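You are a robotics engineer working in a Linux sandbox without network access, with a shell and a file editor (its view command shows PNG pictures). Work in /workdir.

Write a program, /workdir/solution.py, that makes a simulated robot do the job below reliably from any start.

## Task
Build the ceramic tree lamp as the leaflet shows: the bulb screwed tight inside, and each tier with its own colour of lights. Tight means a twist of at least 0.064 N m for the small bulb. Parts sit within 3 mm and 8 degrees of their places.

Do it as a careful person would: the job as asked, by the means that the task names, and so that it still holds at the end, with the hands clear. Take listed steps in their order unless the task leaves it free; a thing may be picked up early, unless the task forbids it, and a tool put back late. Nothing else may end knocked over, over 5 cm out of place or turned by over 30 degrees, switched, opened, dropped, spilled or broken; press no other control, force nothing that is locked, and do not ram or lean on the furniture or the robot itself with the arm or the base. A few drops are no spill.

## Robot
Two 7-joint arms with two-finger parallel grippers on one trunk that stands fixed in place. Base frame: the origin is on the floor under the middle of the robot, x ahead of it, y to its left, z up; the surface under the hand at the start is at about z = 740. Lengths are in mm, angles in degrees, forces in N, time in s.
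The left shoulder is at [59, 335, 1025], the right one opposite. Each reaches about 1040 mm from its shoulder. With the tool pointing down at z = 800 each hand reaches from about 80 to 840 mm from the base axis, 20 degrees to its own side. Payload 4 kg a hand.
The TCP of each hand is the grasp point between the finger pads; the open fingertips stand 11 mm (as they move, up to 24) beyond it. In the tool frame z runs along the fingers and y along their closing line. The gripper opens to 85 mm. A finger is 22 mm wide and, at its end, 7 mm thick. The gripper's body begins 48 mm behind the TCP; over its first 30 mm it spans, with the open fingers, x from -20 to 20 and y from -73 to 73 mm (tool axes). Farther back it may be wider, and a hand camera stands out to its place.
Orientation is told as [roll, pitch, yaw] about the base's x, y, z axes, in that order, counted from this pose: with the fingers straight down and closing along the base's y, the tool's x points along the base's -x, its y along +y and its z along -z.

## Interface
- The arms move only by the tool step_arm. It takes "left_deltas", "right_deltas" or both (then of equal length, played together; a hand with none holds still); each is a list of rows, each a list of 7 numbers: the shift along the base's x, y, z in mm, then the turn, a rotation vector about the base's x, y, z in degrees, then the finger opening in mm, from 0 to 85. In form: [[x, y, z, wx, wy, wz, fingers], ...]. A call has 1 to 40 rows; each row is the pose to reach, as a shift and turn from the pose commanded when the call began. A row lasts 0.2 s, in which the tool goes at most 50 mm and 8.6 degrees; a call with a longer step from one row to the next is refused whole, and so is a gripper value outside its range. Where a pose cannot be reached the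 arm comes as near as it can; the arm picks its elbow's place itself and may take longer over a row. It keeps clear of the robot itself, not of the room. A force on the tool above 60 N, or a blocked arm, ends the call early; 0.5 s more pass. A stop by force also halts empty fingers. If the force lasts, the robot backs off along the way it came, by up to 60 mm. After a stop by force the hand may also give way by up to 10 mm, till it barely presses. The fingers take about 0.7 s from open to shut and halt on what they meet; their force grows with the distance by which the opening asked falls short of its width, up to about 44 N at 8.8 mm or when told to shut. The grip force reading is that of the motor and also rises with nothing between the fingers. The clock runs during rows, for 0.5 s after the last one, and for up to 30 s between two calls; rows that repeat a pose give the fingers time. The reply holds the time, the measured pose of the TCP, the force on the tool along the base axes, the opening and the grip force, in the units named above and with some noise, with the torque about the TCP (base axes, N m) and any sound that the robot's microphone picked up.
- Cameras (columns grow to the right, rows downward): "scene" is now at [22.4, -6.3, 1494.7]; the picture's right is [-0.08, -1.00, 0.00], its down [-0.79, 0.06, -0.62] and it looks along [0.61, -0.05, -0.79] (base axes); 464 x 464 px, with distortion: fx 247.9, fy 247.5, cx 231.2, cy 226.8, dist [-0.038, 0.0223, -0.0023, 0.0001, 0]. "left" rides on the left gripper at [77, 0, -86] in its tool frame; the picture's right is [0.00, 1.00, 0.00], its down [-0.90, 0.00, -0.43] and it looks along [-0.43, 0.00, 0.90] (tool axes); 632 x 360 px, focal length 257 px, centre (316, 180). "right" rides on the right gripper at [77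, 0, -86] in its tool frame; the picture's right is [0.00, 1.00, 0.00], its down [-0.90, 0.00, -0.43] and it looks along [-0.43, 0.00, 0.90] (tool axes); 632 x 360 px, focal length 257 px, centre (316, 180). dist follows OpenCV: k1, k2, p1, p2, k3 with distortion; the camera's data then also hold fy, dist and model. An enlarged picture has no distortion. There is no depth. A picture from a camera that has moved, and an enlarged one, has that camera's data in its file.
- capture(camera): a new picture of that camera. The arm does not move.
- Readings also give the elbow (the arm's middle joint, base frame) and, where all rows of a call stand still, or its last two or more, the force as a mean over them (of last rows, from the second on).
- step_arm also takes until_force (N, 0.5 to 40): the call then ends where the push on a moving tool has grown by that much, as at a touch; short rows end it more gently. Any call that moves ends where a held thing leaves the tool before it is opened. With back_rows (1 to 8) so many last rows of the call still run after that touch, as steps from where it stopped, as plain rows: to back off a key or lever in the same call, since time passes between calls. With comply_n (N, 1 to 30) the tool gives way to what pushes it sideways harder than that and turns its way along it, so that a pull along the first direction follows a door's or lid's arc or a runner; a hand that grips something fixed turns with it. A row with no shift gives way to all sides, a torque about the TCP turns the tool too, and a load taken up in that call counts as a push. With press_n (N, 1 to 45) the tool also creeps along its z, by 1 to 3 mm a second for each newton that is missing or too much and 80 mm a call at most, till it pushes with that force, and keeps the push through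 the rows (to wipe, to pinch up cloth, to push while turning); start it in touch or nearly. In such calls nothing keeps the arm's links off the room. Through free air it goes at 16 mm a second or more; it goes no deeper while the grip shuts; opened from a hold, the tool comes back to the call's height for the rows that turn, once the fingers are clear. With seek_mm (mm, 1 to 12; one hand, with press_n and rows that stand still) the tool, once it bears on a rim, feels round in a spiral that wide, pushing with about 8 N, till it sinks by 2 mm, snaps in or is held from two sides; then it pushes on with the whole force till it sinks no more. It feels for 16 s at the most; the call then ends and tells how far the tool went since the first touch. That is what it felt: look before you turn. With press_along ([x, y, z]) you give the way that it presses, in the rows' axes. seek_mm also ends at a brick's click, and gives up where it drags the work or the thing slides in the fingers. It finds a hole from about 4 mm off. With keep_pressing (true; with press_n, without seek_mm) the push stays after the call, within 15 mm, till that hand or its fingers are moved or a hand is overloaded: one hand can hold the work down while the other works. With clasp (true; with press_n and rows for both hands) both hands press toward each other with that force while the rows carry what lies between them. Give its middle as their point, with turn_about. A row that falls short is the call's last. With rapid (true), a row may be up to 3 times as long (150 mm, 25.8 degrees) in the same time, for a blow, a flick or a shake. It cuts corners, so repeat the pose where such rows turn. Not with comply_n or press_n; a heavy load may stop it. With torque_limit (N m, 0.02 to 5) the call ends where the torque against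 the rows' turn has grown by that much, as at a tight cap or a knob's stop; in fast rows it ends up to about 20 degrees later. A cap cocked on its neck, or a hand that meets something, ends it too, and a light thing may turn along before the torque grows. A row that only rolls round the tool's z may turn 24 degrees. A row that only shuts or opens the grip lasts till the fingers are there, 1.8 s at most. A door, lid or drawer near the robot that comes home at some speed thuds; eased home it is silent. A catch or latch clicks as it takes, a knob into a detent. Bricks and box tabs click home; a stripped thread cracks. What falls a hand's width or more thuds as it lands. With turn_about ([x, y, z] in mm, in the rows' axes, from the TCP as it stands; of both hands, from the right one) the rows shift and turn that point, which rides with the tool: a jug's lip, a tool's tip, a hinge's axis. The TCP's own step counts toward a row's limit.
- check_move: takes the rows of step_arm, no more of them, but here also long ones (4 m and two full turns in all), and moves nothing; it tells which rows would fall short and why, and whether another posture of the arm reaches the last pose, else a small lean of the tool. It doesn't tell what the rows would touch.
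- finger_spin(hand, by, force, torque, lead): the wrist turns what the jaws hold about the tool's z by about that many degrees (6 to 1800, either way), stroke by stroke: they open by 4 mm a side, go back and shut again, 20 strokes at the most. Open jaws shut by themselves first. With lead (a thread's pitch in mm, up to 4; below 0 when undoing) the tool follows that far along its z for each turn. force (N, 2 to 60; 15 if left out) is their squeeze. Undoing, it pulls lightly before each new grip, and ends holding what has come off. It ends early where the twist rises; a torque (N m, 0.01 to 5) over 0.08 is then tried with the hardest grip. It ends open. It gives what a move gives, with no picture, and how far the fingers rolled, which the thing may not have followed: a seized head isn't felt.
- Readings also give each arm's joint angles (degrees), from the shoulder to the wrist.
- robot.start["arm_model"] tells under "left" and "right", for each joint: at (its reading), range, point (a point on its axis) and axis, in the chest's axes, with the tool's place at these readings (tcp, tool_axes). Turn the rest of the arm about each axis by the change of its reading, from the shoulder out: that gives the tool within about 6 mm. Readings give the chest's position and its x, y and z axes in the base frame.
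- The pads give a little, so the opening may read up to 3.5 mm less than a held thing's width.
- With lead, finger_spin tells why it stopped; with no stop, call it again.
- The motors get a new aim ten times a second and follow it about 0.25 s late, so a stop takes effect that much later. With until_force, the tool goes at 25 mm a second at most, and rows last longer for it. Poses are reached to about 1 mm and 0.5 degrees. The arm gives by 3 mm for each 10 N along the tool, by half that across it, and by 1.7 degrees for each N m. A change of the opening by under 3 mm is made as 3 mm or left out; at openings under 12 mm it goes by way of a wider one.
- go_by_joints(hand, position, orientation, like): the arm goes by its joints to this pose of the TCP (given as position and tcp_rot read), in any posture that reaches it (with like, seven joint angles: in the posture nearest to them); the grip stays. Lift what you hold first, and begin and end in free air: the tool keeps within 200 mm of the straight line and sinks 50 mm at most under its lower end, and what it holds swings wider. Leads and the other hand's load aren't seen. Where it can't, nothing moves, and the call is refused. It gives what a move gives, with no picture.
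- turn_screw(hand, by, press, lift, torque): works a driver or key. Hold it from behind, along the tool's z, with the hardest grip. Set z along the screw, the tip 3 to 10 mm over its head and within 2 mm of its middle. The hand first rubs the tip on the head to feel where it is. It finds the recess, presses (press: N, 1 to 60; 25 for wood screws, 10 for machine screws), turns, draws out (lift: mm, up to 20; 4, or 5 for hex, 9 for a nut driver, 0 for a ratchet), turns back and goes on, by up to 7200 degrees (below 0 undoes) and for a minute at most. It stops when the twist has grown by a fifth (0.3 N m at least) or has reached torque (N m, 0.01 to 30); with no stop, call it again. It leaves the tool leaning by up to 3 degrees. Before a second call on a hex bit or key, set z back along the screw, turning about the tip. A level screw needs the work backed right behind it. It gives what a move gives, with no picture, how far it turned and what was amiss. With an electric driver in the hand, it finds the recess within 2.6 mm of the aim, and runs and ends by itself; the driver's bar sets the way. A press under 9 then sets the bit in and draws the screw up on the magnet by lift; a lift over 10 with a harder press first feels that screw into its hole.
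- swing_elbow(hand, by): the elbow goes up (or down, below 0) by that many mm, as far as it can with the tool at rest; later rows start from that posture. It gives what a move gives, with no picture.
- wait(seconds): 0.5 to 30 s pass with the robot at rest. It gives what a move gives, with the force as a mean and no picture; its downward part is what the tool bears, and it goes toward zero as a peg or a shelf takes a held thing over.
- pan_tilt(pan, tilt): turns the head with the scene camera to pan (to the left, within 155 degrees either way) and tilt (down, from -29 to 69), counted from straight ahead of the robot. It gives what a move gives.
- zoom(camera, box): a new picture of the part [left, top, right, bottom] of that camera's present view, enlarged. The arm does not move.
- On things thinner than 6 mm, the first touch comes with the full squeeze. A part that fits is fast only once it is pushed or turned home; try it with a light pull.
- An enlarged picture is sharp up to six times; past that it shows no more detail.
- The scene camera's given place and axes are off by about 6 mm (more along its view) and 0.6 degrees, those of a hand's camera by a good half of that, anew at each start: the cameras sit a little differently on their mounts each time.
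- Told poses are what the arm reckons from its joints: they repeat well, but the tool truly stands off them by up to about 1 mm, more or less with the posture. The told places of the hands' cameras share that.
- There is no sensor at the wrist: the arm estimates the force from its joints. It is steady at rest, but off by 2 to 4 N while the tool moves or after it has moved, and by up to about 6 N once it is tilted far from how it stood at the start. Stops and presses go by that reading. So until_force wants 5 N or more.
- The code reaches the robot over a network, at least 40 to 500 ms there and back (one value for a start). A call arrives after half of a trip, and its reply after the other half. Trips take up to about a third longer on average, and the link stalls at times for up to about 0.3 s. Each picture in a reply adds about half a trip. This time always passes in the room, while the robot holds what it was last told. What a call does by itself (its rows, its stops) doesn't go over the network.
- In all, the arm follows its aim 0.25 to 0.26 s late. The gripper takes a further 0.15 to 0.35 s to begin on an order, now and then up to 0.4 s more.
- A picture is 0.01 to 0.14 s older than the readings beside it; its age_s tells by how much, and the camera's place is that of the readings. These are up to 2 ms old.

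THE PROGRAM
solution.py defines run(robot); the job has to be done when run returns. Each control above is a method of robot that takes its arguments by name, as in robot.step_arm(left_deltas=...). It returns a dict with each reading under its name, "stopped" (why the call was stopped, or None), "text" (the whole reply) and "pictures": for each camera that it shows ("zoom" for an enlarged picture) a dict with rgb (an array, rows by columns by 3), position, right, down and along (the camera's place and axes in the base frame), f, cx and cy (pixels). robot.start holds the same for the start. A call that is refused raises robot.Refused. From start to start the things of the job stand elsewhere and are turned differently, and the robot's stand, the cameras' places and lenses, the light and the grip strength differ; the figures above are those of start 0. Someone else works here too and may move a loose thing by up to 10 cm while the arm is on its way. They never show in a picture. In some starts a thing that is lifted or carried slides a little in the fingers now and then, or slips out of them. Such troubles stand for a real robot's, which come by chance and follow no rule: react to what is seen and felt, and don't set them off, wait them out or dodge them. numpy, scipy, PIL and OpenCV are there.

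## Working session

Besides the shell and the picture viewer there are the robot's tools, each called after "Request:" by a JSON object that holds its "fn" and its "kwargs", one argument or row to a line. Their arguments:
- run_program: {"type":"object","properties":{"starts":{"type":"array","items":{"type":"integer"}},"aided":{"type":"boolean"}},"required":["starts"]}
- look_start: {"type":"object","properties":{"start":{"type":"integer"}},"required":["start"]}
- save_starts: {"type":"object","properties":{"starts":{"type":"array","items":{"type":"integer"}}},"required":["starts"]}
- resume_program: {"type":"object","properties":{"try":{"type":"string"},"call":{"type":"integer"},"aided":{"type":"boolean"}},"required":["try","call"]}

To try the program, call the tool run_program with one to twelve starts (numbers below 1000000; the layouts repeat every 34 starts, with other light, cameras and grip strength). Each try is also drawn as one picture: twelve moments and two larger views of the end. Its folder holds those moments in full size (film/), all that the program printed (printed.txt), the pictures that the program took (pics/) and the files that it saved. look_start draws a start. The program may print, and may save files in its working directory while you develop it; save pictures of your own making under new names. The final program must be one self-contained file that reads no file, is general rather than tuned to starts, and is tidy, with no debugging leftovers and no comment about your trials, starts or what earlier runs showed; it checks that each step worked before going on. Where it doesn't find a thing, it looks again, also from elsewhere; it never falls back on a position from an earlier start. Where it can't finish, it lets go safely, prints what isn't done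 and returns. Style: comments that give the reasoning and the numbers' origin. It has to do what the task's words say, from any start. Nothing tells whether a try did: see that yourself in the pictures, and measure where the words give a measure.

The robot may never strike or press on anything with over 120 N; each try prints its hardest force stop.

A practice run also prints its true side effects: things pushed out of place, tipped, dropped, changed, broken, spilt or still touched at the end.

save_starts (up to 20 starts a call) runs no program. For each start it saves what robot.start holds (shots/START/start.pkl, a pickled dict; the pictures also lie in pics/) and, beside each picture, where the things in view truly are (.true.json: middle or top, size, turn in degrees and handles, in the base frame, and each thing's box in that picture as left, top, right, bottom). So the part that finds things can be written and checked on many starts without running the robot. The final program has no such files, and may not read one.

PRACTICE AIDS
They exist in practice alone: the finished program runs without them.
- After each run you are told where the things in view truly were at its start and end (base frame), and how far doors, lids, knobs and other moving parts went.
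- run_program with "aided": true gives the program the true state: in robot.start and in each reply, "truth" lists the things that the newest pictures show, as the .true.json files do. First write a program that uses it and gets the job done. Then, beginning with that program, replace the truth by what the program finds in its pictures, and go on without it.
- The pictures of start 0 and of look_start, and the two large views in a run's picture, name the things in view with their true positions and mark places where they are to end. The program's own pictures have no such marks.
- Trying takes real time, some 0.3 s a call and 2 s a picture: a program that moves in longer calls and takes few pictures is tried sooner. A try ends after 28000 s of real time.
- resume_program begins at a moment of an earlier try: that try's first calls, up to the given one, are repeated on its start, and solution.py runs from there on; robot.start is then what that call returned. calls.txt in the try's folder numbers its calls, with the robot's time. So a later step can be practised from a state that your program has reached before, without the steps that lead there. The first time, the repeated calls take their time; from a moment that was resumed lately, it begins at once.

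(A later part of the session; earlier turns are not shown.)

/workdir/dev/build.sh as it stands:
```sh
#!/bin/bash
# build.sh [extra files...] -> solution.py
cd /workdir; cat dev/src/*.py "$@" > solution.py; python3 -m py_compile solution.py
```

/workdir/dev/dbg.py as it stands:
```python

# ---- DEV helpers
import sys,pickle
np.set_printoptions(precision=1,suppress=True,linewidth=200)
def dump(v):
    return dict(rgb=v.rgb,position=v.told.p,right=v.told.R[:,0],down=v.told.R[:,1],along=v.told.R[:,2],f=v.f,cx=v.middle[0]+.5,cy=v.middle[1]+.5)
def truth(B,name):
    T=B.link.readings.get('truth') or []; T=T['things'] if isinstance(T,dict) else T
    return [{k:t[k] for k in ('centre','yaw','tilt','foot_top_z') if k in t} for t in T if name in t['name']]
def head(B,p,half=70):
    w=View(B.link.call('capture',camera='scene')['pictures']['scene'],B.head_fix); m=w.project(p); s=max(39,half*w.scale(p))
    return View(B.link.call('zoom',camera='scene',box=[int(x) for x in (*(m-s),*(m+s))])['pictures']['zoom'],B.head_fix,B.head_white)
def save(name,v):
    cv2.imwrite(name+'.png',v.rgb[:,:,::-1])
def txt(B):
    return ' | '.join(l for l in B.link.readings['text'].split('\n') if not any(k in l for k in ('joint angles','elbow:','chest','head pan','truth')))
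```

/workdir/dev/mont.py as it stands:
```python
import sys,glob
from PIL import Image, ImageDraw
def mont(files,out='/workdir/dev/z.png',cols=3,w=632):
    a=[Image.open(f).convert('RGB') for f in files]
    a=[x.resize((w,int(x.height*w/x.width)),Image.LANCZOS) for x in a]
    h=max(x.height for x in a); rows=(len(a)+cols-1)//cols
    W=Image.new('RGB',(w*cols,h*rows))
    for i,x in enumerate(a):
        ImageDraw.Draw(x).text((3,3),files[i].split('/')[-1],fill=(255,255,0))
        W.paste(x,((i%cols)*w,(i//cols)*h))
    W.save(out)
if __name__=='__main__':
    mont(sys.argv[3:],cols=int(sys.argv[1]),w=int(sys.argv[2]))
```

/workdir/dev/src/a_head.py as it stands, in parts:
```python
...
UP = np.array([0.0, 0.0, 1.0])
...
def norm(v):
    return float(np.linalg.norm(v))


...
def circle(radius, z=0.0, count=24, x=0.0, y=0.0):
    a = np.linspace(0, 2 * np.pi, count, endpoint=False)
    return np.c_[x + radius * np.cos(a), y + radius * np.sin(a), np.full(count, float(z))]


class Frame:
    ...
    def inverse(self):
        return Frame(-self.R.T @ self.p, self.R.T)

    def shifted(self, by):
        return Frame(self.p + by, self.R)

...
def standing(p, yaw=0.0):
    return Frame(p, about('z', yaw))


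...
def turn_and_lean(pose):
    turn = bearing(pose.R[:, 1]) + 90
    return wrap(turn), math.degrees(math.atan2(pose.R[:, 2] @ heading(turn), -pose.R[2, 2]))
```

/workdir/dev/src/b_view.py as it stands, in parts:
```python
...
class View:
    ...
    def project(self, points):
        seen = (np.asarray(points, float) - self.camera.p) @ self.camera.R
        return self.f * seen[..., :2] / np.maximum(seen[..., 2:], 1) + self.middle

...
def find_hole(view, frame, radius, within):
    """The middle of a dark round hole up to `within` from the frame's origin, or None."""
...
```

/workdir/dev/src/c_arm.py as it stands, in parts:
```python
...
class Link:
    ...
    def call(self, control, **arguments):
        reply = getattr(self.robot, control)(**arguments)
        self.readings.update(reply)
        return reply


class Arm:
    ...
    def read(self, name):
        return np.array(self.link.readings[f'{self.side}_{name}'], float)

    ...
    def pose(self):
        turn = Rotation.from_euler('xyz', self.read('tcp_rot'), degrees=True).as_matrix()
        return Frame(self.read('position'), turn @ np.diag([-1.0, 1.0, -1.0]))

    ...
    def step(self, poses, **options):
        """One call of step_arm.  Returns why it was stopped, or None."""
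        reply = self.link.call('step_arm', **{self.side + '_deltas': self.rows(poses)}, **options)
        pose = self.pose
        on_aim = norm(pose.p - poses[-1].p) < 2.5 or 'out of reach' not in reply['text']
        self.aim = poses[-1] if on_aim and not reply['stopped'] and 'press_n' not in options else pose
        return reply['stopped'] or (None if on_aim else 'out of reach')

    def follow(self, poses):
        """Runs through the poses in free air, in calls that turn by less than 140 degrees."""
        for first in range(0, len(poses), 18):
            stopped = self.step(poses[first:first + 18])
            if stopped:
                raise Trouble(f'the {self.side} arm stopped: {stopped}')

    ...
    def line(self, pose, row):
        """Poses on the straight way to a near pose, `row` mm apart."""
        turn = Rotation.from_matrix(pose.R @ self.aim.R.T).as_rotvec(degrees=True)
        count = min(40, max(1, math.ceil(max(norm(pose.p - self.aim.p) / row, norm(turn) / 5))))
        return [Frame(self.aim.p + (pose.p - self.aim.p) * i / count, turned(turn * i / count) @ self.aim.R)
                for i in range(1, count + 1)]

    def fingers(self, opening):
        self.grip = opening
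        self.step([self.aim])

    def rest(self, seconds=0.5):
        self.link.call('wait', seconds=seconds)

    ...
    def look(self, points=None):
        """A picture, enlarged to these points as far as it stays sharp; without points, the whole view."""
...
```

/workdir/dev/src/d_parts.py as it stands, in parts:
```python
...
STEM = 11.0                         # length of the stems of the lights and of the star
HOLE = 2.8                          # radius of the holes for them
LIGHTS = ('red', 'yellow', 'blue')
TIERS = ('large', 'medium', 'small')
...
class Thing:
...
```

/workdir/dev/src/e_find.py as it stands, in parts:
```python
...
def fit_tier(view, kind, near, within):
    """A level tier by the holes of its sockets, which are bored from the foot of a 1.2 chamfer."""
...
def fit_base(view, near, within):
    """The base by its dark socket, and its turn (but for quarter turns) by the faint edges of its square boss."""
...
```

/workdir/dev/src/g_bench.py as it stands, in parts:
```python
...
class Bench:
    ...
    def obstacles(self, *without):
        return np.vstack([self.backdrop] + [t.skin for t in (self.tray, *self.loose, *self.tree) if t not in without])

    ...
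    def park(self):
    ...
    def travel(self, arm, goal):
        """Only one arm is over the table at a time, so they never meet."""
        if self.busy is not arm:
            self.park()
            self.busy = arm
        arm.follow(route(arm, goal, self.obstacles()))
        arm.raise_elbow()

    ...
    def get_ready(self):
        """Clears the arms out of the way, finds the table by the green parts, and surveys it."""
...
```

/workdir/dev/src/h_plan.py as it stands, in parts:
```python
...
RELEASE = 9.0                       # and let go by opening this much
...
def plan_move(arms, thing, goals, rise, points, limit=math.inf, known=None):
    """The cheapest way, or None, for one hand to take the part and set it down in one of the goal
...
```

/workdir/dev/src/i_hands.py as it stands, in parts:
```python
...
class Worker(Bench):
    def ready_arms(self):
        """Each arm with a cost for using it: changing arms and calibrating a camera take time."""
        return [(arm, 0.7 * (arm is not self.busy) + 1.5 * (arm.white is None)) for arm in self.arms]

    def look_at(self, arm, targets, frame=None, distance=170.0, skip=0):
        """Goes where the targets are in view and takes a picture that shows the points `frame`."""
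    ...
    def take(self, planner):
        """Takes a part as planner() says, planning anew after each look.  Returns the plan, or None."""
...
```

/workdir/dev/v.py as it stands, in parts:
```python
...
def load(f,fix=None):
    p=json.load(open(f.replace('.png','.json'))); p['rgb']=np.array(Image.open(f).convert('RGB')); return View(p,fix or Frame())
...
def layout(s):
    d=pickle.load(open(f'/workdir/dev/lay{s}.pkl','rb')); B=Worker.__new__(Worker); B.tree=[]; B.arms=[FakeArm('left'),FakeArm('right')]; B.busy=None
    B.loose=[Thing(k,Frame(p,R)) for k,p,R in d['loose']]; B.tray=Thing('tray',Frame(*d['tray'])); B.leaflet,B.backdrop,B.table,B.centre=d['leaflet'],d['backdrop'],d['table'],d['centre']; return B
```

View /workdir/dev/z.png

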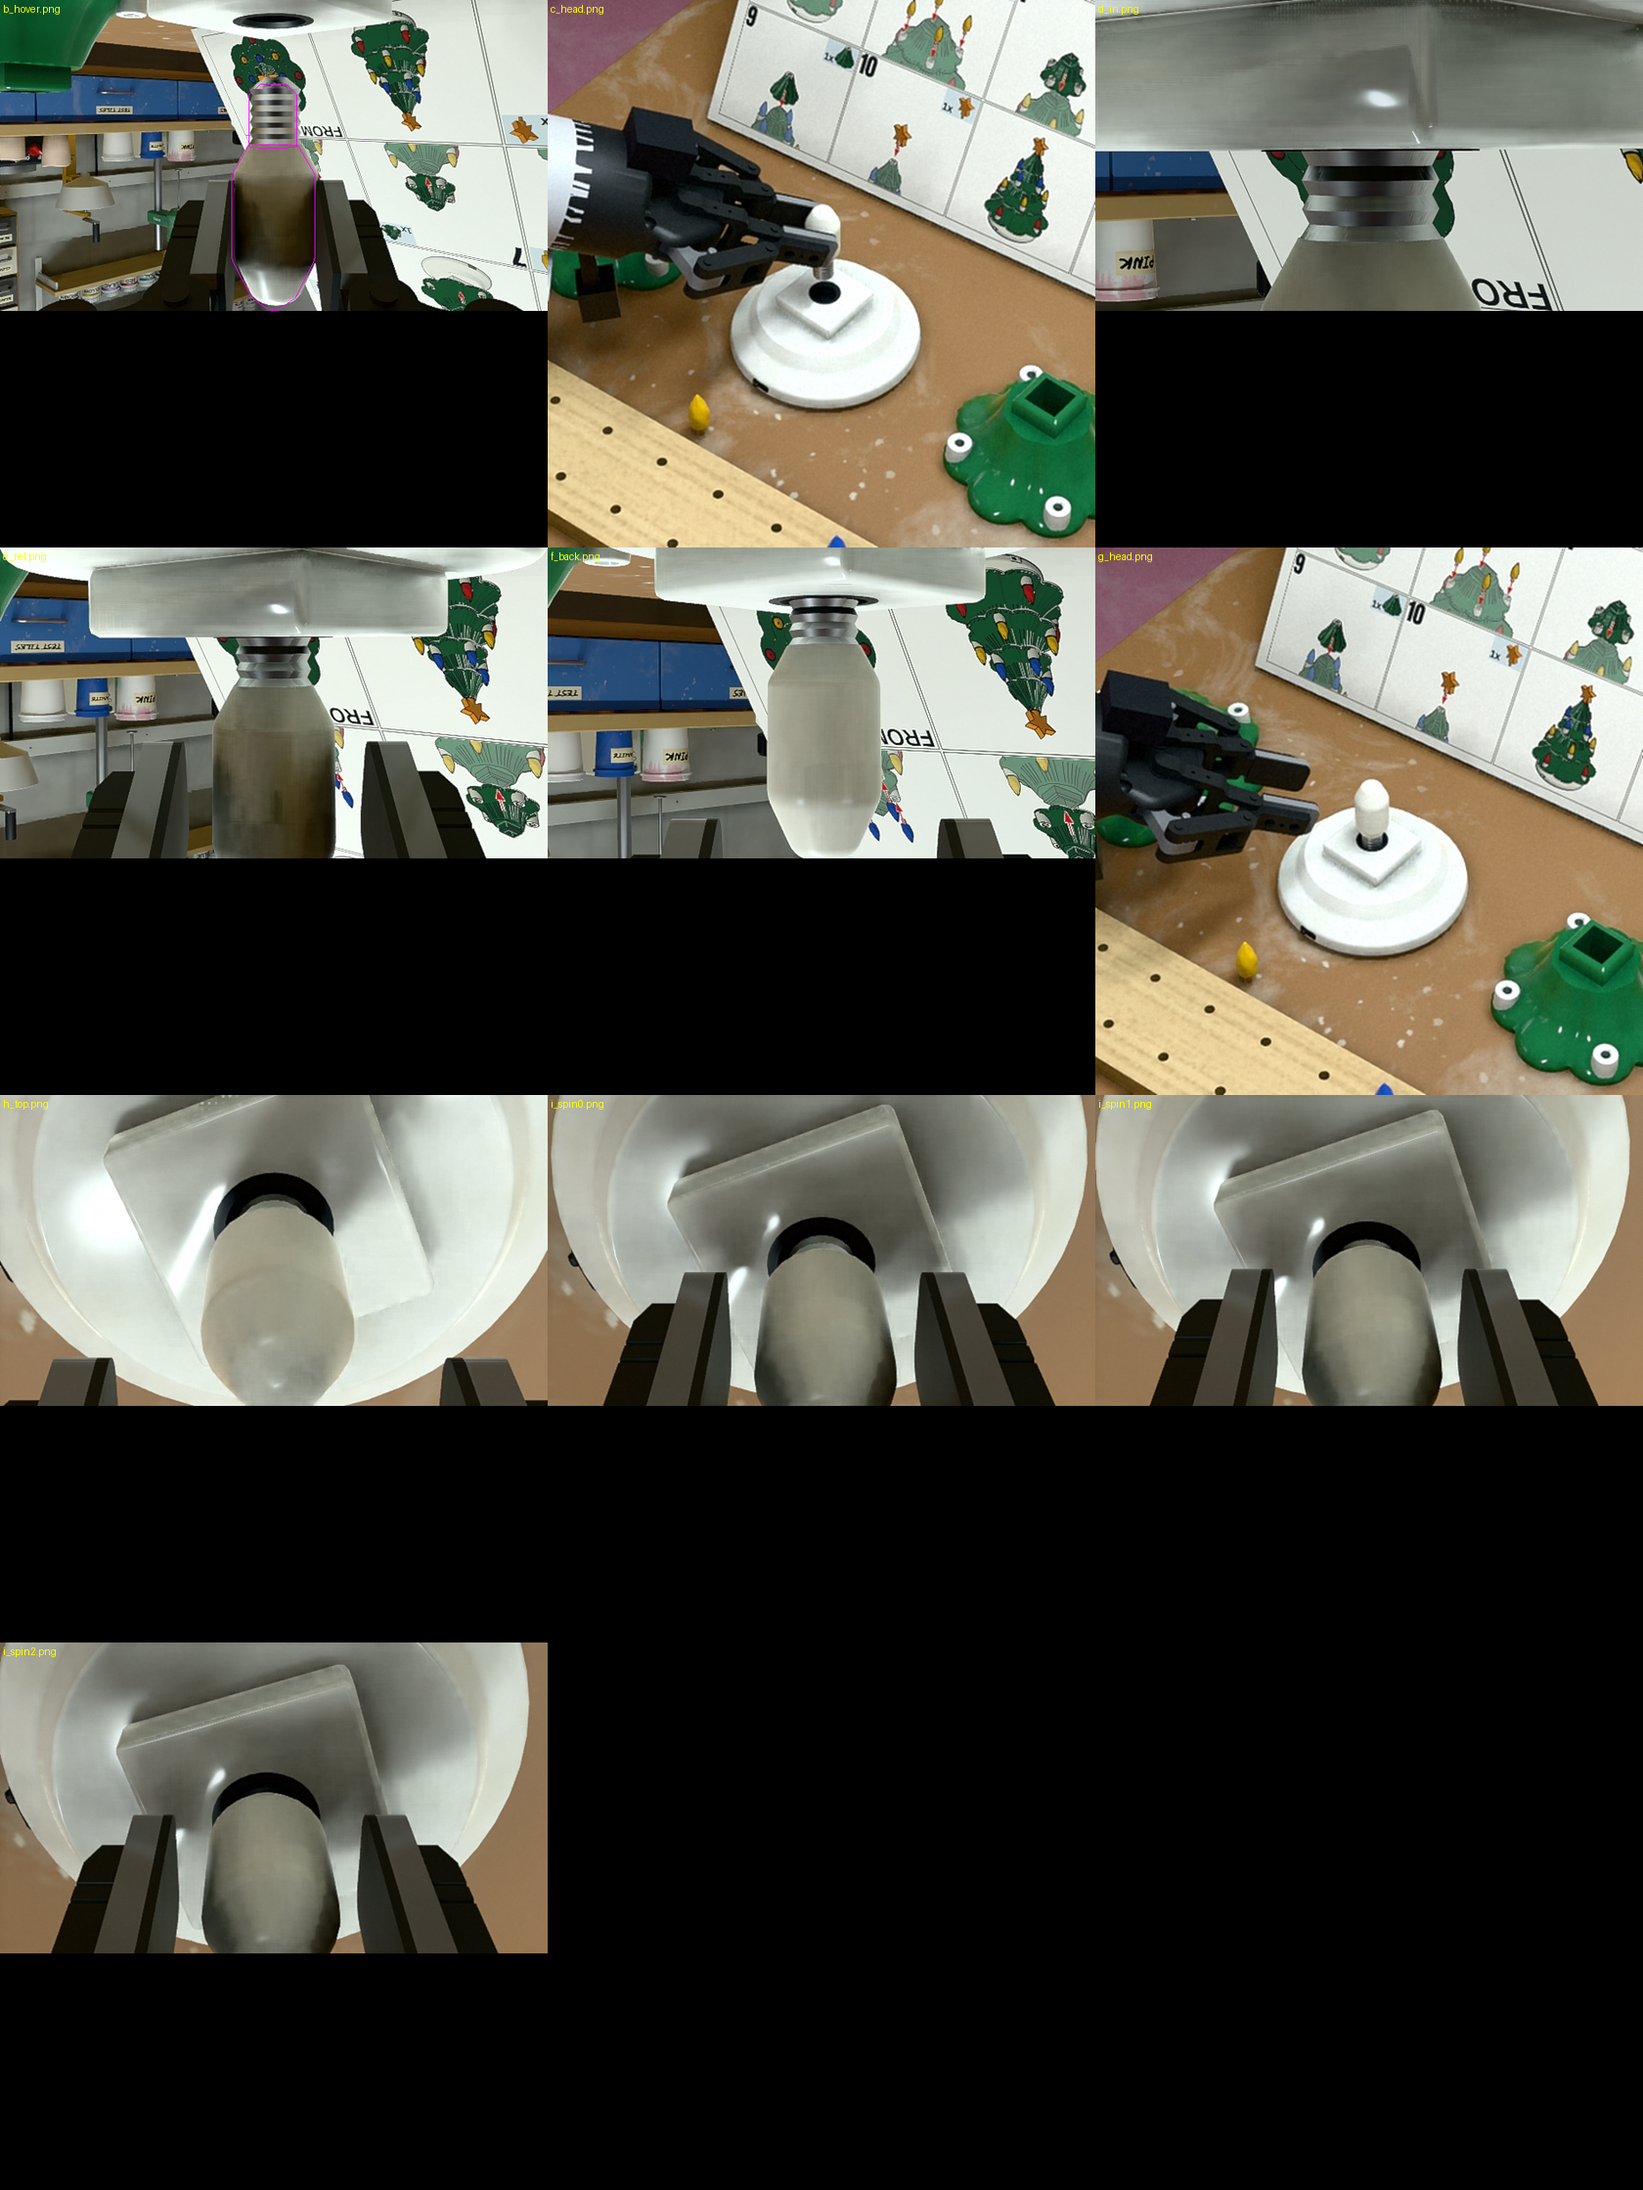

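```bash
cd /workdir/runs/017_start3 && grep -o 'right_position.*' log.txt | cut -c1-600; ls; cat printed.txt | tail -5; tail -22 calls.txt | cut -c1-200
```

```text
right_position: [207.8, -595.3, 1080.0] | right_tcp_rot: [-0.1, 0.0, 119.7] | right_ft_force: [-1.2, -0.7, 0.2] | right_wrist_torque: [0.11, -0.18, -0.04] | right_grip_width: 85.2 | right_grasp_force: 0.1 | left joints allow a turn about the tool's z of: [270.0, -110.0] | stopped in row 29 (left hand): the force on the tool changed by as much as was asked; the commanded pose now lies on the row's line, as far along as the tool got
right_position: [715.6, -132.5, 827.8] | right_tcp_rot: [-0.1, -0.4, -163.3] | right_ft_force: [-0.6, -0.4, 0.5] | right_mean force: [-0.58, -0.46, 0.5] | right_wrist_torque: [0.04, -0.06, 0.01] | right_grip_width: 32.0 | right_grasp_force: 0.0 | fingers rolled: 360.0 | strokes: 4
right_position: [714.6, -131.7, 824.9] | right_tcp_rot: [0.4, -0.6, -163.8] | right_ft_force: [0.3, -0.5, 1.3] | right_mean force: [0.36, -0.52, 1.29] | right_wrist_torque: [0.06, 0.01, -0.15] | right_grip_width: 32.0 | right_grasp_force: 0.1 | fingers rolled: 360.0 | strokes: 4
right_position: [714.0, -131.0, 823.7] | right_tcp_rot: [0.4, -0.5, -164.4] | right_ft_force: [-0.9, -1.0, 0.9] | right_mean force: [-0.93, -0.97, 0.94] | right_wrist_torque: [0.18, -0.16, -0.07] | right_grip_width: 32.0 | right_grasp_force: 0.0 | fingers rolled: 171.0 | strokes: 4 | stopped: the twist at the wrist rose to the torque asked for
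a_base.png
b_hover.png
c_head.png
calls.txt
d_in.png
e_rel.png
f_back.png
film
film.png
g_head.png
h_top.png
i_spin0.png
i_spin1.png
i_spin2.png
log.txt
pics
printed.txt
solution.py
80 137.4 s step_arm
81 138.6 s wait
82 138.8 s zoom
83 140.8 s step_arm
84 143.5 s wait
85 143.7 s zoom
86 143.9 s capture
87 144.2 s zoom
88 148.6 s step_arm
89 150.1 s step_arm
90 154.4 s step_arm
91 155.6 s step_arm
92 156.8 s wait
93 157.0 s zoom
94 159.6 s step_arm
95 191.4 s finger_spin
96 191.6 s zoom
97 224.1 s finger_spin
98 224.2 s zoom
99 249.9 s finger_spin
100 250.1 s zoom
101 251.9 s step_arm
```

```bash
cd /workdir && cat > solution.py <<'E'
import sys, numpy as np
def run(robot):
    sys.stdout=open('log.txt','w',buffering=1)
    def tr(r):
        T=r.get('truth') or []; T=T['things'] if isinstance(T,dict) else T
        return [t for t in T if 'bulb' in t['name'] or 'base' in t['name']], len(T)
    def short(r):
        return [l for l in r['text'].split('\n') if l.startswith(('right_position','right_tcp','right_ft','right_mean','right_wrist','right_grip_w','right_grasp','heard','stopped','fingers','strokes'))]
    robot.pan_tilt(pan=120,tilt=0); robot.capture(camera='scene'); robot.capture(camera='left')
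    r=robot.capture(camera='right'); print(tr(r)); print(r['truth'] if isinstance(r['truth'],dict) and 0 else [t['name'] for t in (r['truth']['things'] if isinstance(r['truth'],dict) else r['truth'])])
    z=[robot.wait(seconds=0.5)['right_wrist_torque'][2] for i in range(12)]; print(z)
    z=[robot.wait(seconds=3)['right_wrist_torque'][2] for i in range(8)]; print(z)
    for tq in (0.08,0.1,0.12,0.15,0.2,0.3):
        r=robot.finger_spin(hand='right',by=40,force=15,torque=tq,lead=2.6); print(tq,short(r))
        r=robot.capture(camera='right'); print([(t['name'],t['centre'],t['yaw']) for t in tr(r)[0]])
E
```

```text
(no output)
```

Request:
{"fn": "resume_program", "kwargs": {
  "try": "017_start3",
  "call": 100,
  "aided": true
}}

```text
start 3: the program ran to its end; ended at 360 s after 36 calls; force stops 0; side effects: none; picture: runs/018_start3/film.png
truly, at the start (base frame, mm): lamp base middle [715.0, -133.0, 763.0], turned -142.0 degrees; large tree tier middle [859.0, 0.0, 770.0], turned 25.0 degrees; red twist light middle [477.0, -42.0, 758.0], turned -88.0 degrees; red twist light middle [602.0, 93.0, 758.0], turned -167.0 degrees; red twist light middle [512.0, 3.0, 758.0], turned -106.0 degrees; red twist light middle [654.0, 156.0, 758.0], turned 10.0 degrees; medium tree tier middle [594.0, -248.0, 769.0], turned -141.0 degrees; yellow twist light middle [540.0, 20.0, 758.0], turned -53.0 degrees; yellow twist light middle [651.0, -42.0, 758.0], turned 141.0 degrees; yellow twist light middle [411.0, -89.0, 758.0], turned 109.0 degrees; yellow twist light middle [747.0, 123.0, 758.0], turned 158.0 degrees; small tree tier middle [407.0, -225.0, 768.0], turned -47.0 degrees; blue twist light middle [715.0, 144.0, 758.0], turned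 -122.0 degrees; blue twist light middle [395.0, -141.0, 758.0], turned 51.0 degrees; blue twist light middle [744.0, 223.0, 758.0], turned 12.0 degrees; blue twist light middle [528.0, -107.0, 765.0], turned -135.0 degrees
truly, at the end (base frame, mm): lamp base middle [714.0, -130.0, 763.0], turned 112.0 degrees; large tree tier middle [859.0, 0.0, 770.0], turned 25.0 degrees; red twist light middle [477.0, -42.0, 758.0], turned -88.0 degrees; red twist light middle [512.0, 3.0, 758.0], turned -106.0 degrees; medium tree tier middle [594.0, -248.0, 769.0], turned -141.0 degrees; yellow twist light middle [540.0, 20.0, 758.0], turned -53.0 degrees; yellow twist light middle [411.0, -89.0, 758.0], turned 109.0 degrees; small tree tier middle [407.0, -225.0, 768.0], turned -47.0 degrees; blue twist light middle [395.0, -141.0, 758.0], turned 51.0 degrees; blue twist light middle [528.0, -107.0, 765.0], turned -135.0 degrees; star middle [474.0, -130.0, 774.0], turned -135.0 degrees; small bulb middle [714.0, -130.0, 800.0], turned 163.0 degrees; drilled block middle [588.0, -16.0, 749.0], turned -135.0 degrees; tree lamp leaflet middle [872.0, -300.0, 873.0], turned -135.0 degrees
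```

```bash
cd /workdir/runs/018_start3 && cut -c1-600 log.txt
```

```text
([{'name': 'lamp base', 'centre': [713.0, -132.0, 763.0], 'size': [126.0, 126.0, 46.0], 'yaw': -147.0, 'tilt': 0, 'foot_top_z': [740.0, 786.0]}, {'name': 'small bulb', 'centre': [713.0, -132.0, 800.0], 'size': [22.0, 22.0, 59.0], 'yaw': -91.0, 'tilt': 0, 'foot_top_z': [770.0, 829.0]}], 14)
['lamp base', 'large tree tier', 'red twist light', 'red twist light', 'medium tree tier', 'yellow twist light', 'yellow twist light', 'yellow twist light', 'small tree tier', 'blue twist light', 'star', 'small bulb', 'drilled block', 'tree lamp leaflet']
[-0.06, -0.06, -0.06, -0.06, -0.07, -0.07, -0.06, -0.05, -0.07, -0.06, -0.07, -0.06]
[-0.06, -0.07, -0.06, -0.06, -0.05, -0.05, -0.05, -0.05]
0.08 ['right_position: [713.9, -131.2, 823.6]', 'right_tcp_rot: [0.3, -0.5, -166.5]', 'right_ft_force: [-1.2, -1.1, 1.6]', 'right_mean force: [-1.21, -1.06, 1.65]', 'right_wrist_torque: [0.19, -0.25, -0.1]', 'right_grip_width: 32.0', 'right_grasp_force: 0.1', 'fingers rolled: 2.0', 'strokes: 2', 'stopped: the twist at the wrist rose to the torque asked for']
[('lamp base', [713.0, -132.0, 763.0], -149.0), ('small bulb', [713.0, -132.0, 800.0], -93.0)]
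0.1 ['right_position: [713.9, -131.1, 823.7]', 'right_tcp_rot: [0.2, -0.6, -168.9]', 'right_ft_force: [-1.5, 0.5, 0.1]', 'right_mean force: [-1.48, 0.47, 0.13]', 'right_wrist_torque: [-0.04, -0.39, -0.08]', 'right_grip_width: 32.0', 'right_grasp_force: 0.2', 'fingers rolled: 2.0', 'strokes: 2', 'stopped: the twist at the wrist rose to the torque asked for']
[('lamp base', [713.0, -132.0, 763.0], -151.0), ('small bulb', [713.0, -132.0, 800.0], -96.0)]
0.12 ['right_position: [714.1, -131.0, 823.9]', 'right_tcp_rot: [0.0, -0.8, -178.5]', 'right_ft_force: [-0.5, -1.0, -0.3]', 'right_mean force: [-0.48, -0.89, -0.26]', 'right_wrist_torque: [0.07, -0.15, -0.06]', 'right_grip_width: 32.0', 'right_grasp_force: 0.1', 'fingers rolled: 2.0', 'strokes: 2', 'stopped: the twist at the wrist rose to the torque asked for']
[('lamp base', [713.0, -132.0, 763.0], -157.0), ('small bulb', [713.0, -132.0, 800.0], -105.0)]
0.15 ['right_position: [714.3, -131.4, 823.9]', 'right_tcp_rot: [0.0, -0.6, 164.4]', 'right_ft_force: [-1.3, -0.5, 0.5]', 'right_mean force: [-1.25, -0.5, 0.54]', 'right_wrist_torque: [0.03, -0.27, 0.0]', 'right_grip_width: 32.0', 'right_grasp_force: 0.1', 'fingers rolled: 2.0', 'strokes: 2', 'stopped: the twist at the wrist rose to the torque asked for']
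[('lamp base', [713.0, -132.0, 763.0], -174.0), ('small bulb', [713.0, -132.0, 800.0], -121.0)]
0.2 ['right_position: [714.5, -131.7, 823.2]', 'right_tcp_rot: [0.3, -0.7, 124.4]', 'right_ft_force: [0.0, 0.4, 0.7]', 'right_mean force: [-0.04, 0.57, 0.9]', 'right_wrist_torque: [-0.04, -0.05, -0.07]', 'right_grip_width: 32.0', 'right_grasp_force: 0.1', 'fingers rolled: 40.0', 'strokes: 1']
[('lamp base', [714.0, -130.0, 763.0], 150.0), ('small bulb', [714.0, -130.0, 800.0], -159.0)]
0.3 ['right_position: [714.4, -131.3, 823.7]', 'right_tcp_rot: [0.5, -0.2, 84.4]', 'right_ft_force: [-0.9, 0.8, 0.5]', 'right_mean force: [-0.17, 0.86, 0.62]', 'right_wrist_torque: [-0.13, -0.18, 0.0]', 'right_grip_width: 32.0', 'right_grasp_force: 0.1', 'fingers rolled: 40.0', 'strokes: 1']
[('lamp base', [714.0, -130.0, 763.0], 112.0), ('small bulb', [714.0, -130.0, 800.0], 163.0)]
```

```bash
cd /workdir
cat > dev/e10.py <<'E'
def held_overlay(arm,v):
    im=v.rgb.copy()
    for pc in arm.load.shape.pieces: cv2.polylines(im,[cv2.convexHull(v.project((arm.pose*arm.load.pose)(pc)).astype(np.int32))],True,(255,0,255))
    return im[:,:,::-1]
def run(robot):
    sys.stdout=open('log.txt','w',buffering=1)
    B=Worker(robot); B.get_ready(); D=[]
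    B.link.call('pan_tilt',pan=120,tilt=0); B.link.call('capture',camera='scene'); B.link.call('capture',camera='left'); B.link.call('capture',camera='right')
    get=lambda k:[t for t in B.loose if t.kind==k]
    base=get('base')[0]; B.loose.remove(base); B.tree.append(base); top=base
    def mk(kind,goals,rise):
        def planner(thing=None,arm=None):
            ps=[plan_move([(arm,0)] if arm else B.ready_arms(),b,goals,rise,B.obstacles(b)) for b in ([thing] if thing else get(kind))]
            return min((p for p in ps if p),key=lambda p:p.cost,default=None)
        return planner
    def tr(arm,name,near):
        B.link.call('capture',camera=arm.side)
        return [t for t in truth(B,name) if norm((np.array(t['centre'])-near)[:2])<30]
    def rec(tag,arm,v):
        D.append(dict(tag=tag,view=dump(v),fix=(arm.fix.p,arm.fix.R),white=arm.white,hand=(arm.pose.p,arm.pose.R),opening=arm.opening,load=arm.load and (arm.load.kind,arm.load.pose.p,arm.load.pose.R),tree=[(t.kind,t.pose.p,t.pose.R) for t in B.tree]))
        pickle.dump(D,open('data.pkl','wb'))
    def down(arm,place,beyond,force):
        st=arm.step(arm.line(place.shifted(-UP*beyond),1.0),until_force=force); f=arm.read('ft_force'); z=(arm.pose*arm.load.pose).p
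        arm.rest(); print('  down',bool(st),z,f,'rest',(arm.pose*arm.load.pose).p,arm.read('ft_force'),[l for l in B.link.readings['text'].split('\n') if 'heard' in l])
    def off(arm,plan):
        arm.fingers(plan.width+RELEASE); t=Thing(arm.load.kind,plan.goal); arm.load=None; B.tree.append(t)
        arm.follow(arm.line(arm.aim.shifted(-45*arm.aim.R[:,2]),8)); return t
    arm=B.busy
    v=B.look_at(arm,base.pose(circle(23,46,4)),base.skin); rec('base',arm,v); base.pose=fit_base(v,base.pose,25); print('base',base.pose.p,base.pose.yaw,tr(arm,'base',base.pose.p))
    for kind,colour,offsets in zip(TIERS,LIGHTS,((0,0,1.5,2.5),(0,1,2,0),(0,0,0,0))):
        plan=B.take(mk(kind,[standing(top.pose(UP*top.shape.shoulder),top.pose.yaw+90*i) for i in range(4)],26)); arm=plan.arm
        place=plan.goal*arm.load.pose.inverse()
        B.travel(arm,place.shifted(UP*26)); arm.rest(); v=arm.look(); rec('hover',arm,v); cv2.imwrite(f'{kind}_a.png',held_overlay(arm,v))
        print(' hover',(arm.pose*arm.load.pose).p,(arm.pose*arm.load.pose).yaw,tr(arm,kind+' tree',plan.goal.p),'goal',plan.goal.p,plan.goal.yaw)
        down(arm,place,12,6); print(tr(arm,kind+' tree',plan.goal.p)); z=(arm.pose*arm.load.pose).p[2]
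        t=off(arm,plan); t.pose.p[2]=z; top=t
        v=B.look_at(arm,t.pose(t.shape.sockets),t.skin); rec('tier',arm,v); save(f'{kind}_b',v); fit=fit_tier(v,kind,t.pose,15); print(' seat',fit and (fit.p,fit.yaw),tr(arm,kind+' tree',plan.goal.p)); t.pose=fit or t.pose
        S=list(t.pose(t.shape.sockets))
        for i,o in enumerate(offsets):
            plan=B.take(mk(colour,[standing(p-STEM*UP,y) for p in S for y in range(0,360,15)],26))
            if not plan: print('no plan'); continue
            arm=plan.arm; S=[p for p in S if norm((p-plan.goal.p)[:2])>3]
            arm.rest(); v=arm.look((arm.pose*arm.load.pose)(arm.load.shape.skin*1.2)); rec('lifted',arm,v); cv2.imwrite(f'{colour}{i}_a.png',held_overlay(arm,v))
            place=plan.goal*arm.load.pose.inverse()
            B.travel(arm,place.shifted(UP*26)); arm.rest(); v=arm.look(np.vstack([(arm.pose*arm.load.pose)(arm.load.shape.skin),plan.goal(circle(12,11))])); rec('hover',arm,v); cv2.imwrite(f'{colour}{i}_b.png',held_overlay(arm,v))
            h=find_hole(v,standing(plan.goal(UP*(STEM-1.2))),HOLE,8); d=np.zeros(3) if h is None else (h-plan.goal.p)*(1,1,0); print(' hole',None if h is None else d,'lean',turn_and_lean(place),'offset',o)
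            place=place.shifted(d+o*place.R[:,1]); arm.follow(arm.line(place.shifted(UP*15),4))
            down(arm,place,3,6); print('   ',plan.goal.p,tr(arm,colour,plan.goal.p),tr(arm,kind+' tree',t.pose.p))
            l=off(arm,plan); arm.rest(); v=arm.look(l.middle+(l.skin-l.middle)*1.5); rec('placed',arm,v); save(f'{colour}{i}_c',v); print('   after',tr(arm,colour,plan.goal.p),tr(arm,kind+' tree',t.pose.p))
    B.park()
E
dev/build.sh dev/dbg.py dev/e10.py
```

```text
(no output)
```

Request:
{"fn": "run_program", "kwargs": {
  "starts": [9],
  "aided": true
}}

```text
start 9: the program crashed; ended at 275 s after 160 calls; force stops 0; side effects: none; picture: runs/019_start9/film.png
truly, at the start (base frame, mm): lamp base middle [605.0, -112.0, 763.0], turned -130.0 degrees; large tree tier middle [776.0, -4.0, 770.0], turned -140.0 degrees; red twist light middle [654.0, 146.0, 758.0], turned -139.0 degrees; red twist light middle [631.0, -253.0, 758.0], turned 46.0 degrees; red twist light middle [395.0, -200.0, 758.0], turned -83.0 degrees; medium tree tier middle [506.0, -254.0, 769.0], turned -134.0 degrees; yellow twist light middle [442.0, 6.0, 758.0], turned 162.0 degrees; yellow twist light middle [477.0, 39.0, 758.0], turned -104.0 degrees; yellow twist light middle [383.0, -40.0, 758.0], turned -44.0 degrees; yellow twist light middle [828.0, 94.0, 758.0], turned 140.0 degrees; small tree tier middle [374.0, -302.0, 768.0], turned -131.0 degrees; blue twist light middle [668.0, 216.0, 758.0], turned -59.0 degrees; blue twist light middle [507.0, 80.0, 758.0], turned -29.0 degrees; tree tip middle [710.0, 121.0, 761.0], turned -145.0 degrees; star middle [403.0, -130.0, 774.0], turned -135.0 degrees; small bulb middle [750.0, -164.0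, 751.0], turned -135.0 degrees
truly, at the end (base frame, mm): red twist light middle [395.0, -200.0, 758.0], turned -83.0 degrees; red twist light middle [318.0, -172.0, 758.0], turned -105.0 degrees; yellow twist light middle [442.0, 6.0, 758.0], turned 162.0 degrees; yellow twist light middle [477.0, 39.0, 758.0], turned -104.0 degrees; yellow twist light middle [603.0, -60.0, 849.0], turned 1.0 degrees; small tree tier middle [374.0, -302.0, 768.0], turned -131.0 degrees; blue twist light middle [507.0, 80.0, 758.0], turned -29.0 degrees; blue twist light middle [337.0, -208.0, 758.0], turned -12.0 degrees; blue twist light middle [346.0, -152.0, 758.0], turned 28.0 degrees; star middle [403.0, -130.0, 774.0], turned -135.0 degrees; drilled block middle [518.0, -16.0, 749.0], turned -135.0 degrees
Traceback (most recent call last):
  File "solution.py", line 1339, in run
    plan=B.take(mk(kind,[standing(top.pose(UP*top.shape.shoulder),top.pose.yaw+90*i) for i in range(4)],26)); arm=plan.arm
                                                                                                                  ^^^^^^^^
AttributeError: 'NoneType' object has no attribute 'arm'
```

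```bash
cd /workdir/runs/019_start9 && sed "s/'centre': //g; s/'foot_top_z': //g; s/'yaw': //g; s/'tilt': /t/g; s/\.0,/,/g; s/\.0\]/]/g" log.txt | grep -v 'refit .* light' | cut -c1-260; cd ../../dev; python3 mont.py 3 560 ../runs/019_start9/{large,medium}_*.png ../runs/019_start9/red[0-3]_[bc].png
```

```text
calibration right [-3.2 -3.4  1.3 -0.2  0.1  0.2  2.8  0.2  1.3 -0.2] [517.7 -15.9 759.3] 63 0.09593385402613559
base [ 605.1 -111.7  740. ] -40.33410591259332 [{[605, -112, 763], -130, t0, [740, 786]}]
  refit large tier 0.91 (array([-2.7,  1. ,  0. ]), -0.0) [-1.5  1.5  0. ]
take large tier right 2.0 [40. 16.] [771.9  -7.2 812.2]
  gripped 40.0 28.8 [-0.3 -0.4  0. ] [-0.1 -0.6  0.3] [-0.4  0.5  0.5]
  lifted 40.0 
 hover [ 605.1 -111.8  800.2] -40.49373896677596 [{[605, -112, 830], 140, t0, [800, 860]}] goal [ 605.1 -111.7  774. ] -40.33410591259332
  down True [ 604.7 -111.9  774.2] [ 0.5  0.3 -1.8] rest [ 604.9 -111.7  774.3] [ 0.4  0.2 -1.9] []
[{[605, -112, 804], 140, t0, [774, 834]}]
 seat (array([ 605.4, -112.7,  774.3]), -40.61427202126078) [{[605, -112, 804], 140, t0, [774, 834]}]
no plan
no plan
no plan
no plan
  refit medium tier 0.86 (array([-0.2,  0.2,  0. ]), 0.0) [-1.5 -0.8  0. ]
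take medium tier right 0.1 [46.  0.] [ 506.  -254.4  811.8]
  gripped 31.9 28.8 [ 0.5  0.5 -0.7] [ 0.4  0.6 -0.8] [ 0.1 -0.2  1.4]
  lifted 31.9 
 hover [ 605.5 -111.7  847.5] -40.41804639252216 [{[606, -111, 877], -130, t0, [848, 906]}] goal [ 605.4 -112.7  822.3] -40.61427202126078
  down True [ 606.  -112.2  821.9] [0.8 0.6 1.6] rest [ 606.  -112.1  821.9] [0.9 0.7 1.4] []
[{[606, -112, 851], -130, t0, [822, 880]}]
 seat (array([ 606.5, -112. ,  821.9]), -40.51827173262286) [{[606, -112, 851], -130, t0, [822, 880]}]
no plan
take yellow light right 0.9 [45.  0.] [382.1 -40.8 780.2]
  gripped 12.7 29.0 [-0.1  0.1  0.1] [-0.1  0.1  0. ] [-0.4  0.9  0.2]
  lifted 12.7 
 hole [-0.6 -0.5  0. ] lean (89.9001745330138, 0.1000003046169558) offset 1
  down False [602.8 -60.5 830.8] [-0.2 -1.1  4.1] rest [602.8 -60.5 830.8] [ 0.  -0.9  4.1] []
    [602.5 -60.2 831.2] [{[602, -60, 849], 1, t0, [831, 868]}] [{[606, -112, 851], -131, t0, [822, 880]}]
   after [{[603, -60, 849], 1, t0, [831, 868]}] [{[606, -112, 851], -131, t0, [822, 880]}]
no plan
no plan
  refit small tier 0.0 (array([ 1.2, -0.7,  0. ]), -0.0) [0. 0. 0.]Traceback (most recent call last):
  File "/workdir/dev/mont.py", line 13, in <module>
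    mont(sys.argv[3:],cols=int(sys.argv[1]),w=int(sys.argv[2]))
    ~~~~^^^^^^^^^^^^^^^^^^^^^^^^^^^^^^^^^^^^^^^^^^^^^^^^^^^^^^^
  File "/workdir/dev/mont.py", line 4, in mont
    a=[Image.open(f).convert('RGB') for f in files]
       ~~~~~~~~~~^^^
    fp = builtins.open(filename, "rb")
FileNotFoundError: [Errno 2] No such file or directory: '../runs/019_start9/red[0-3]_[bc].png'
```

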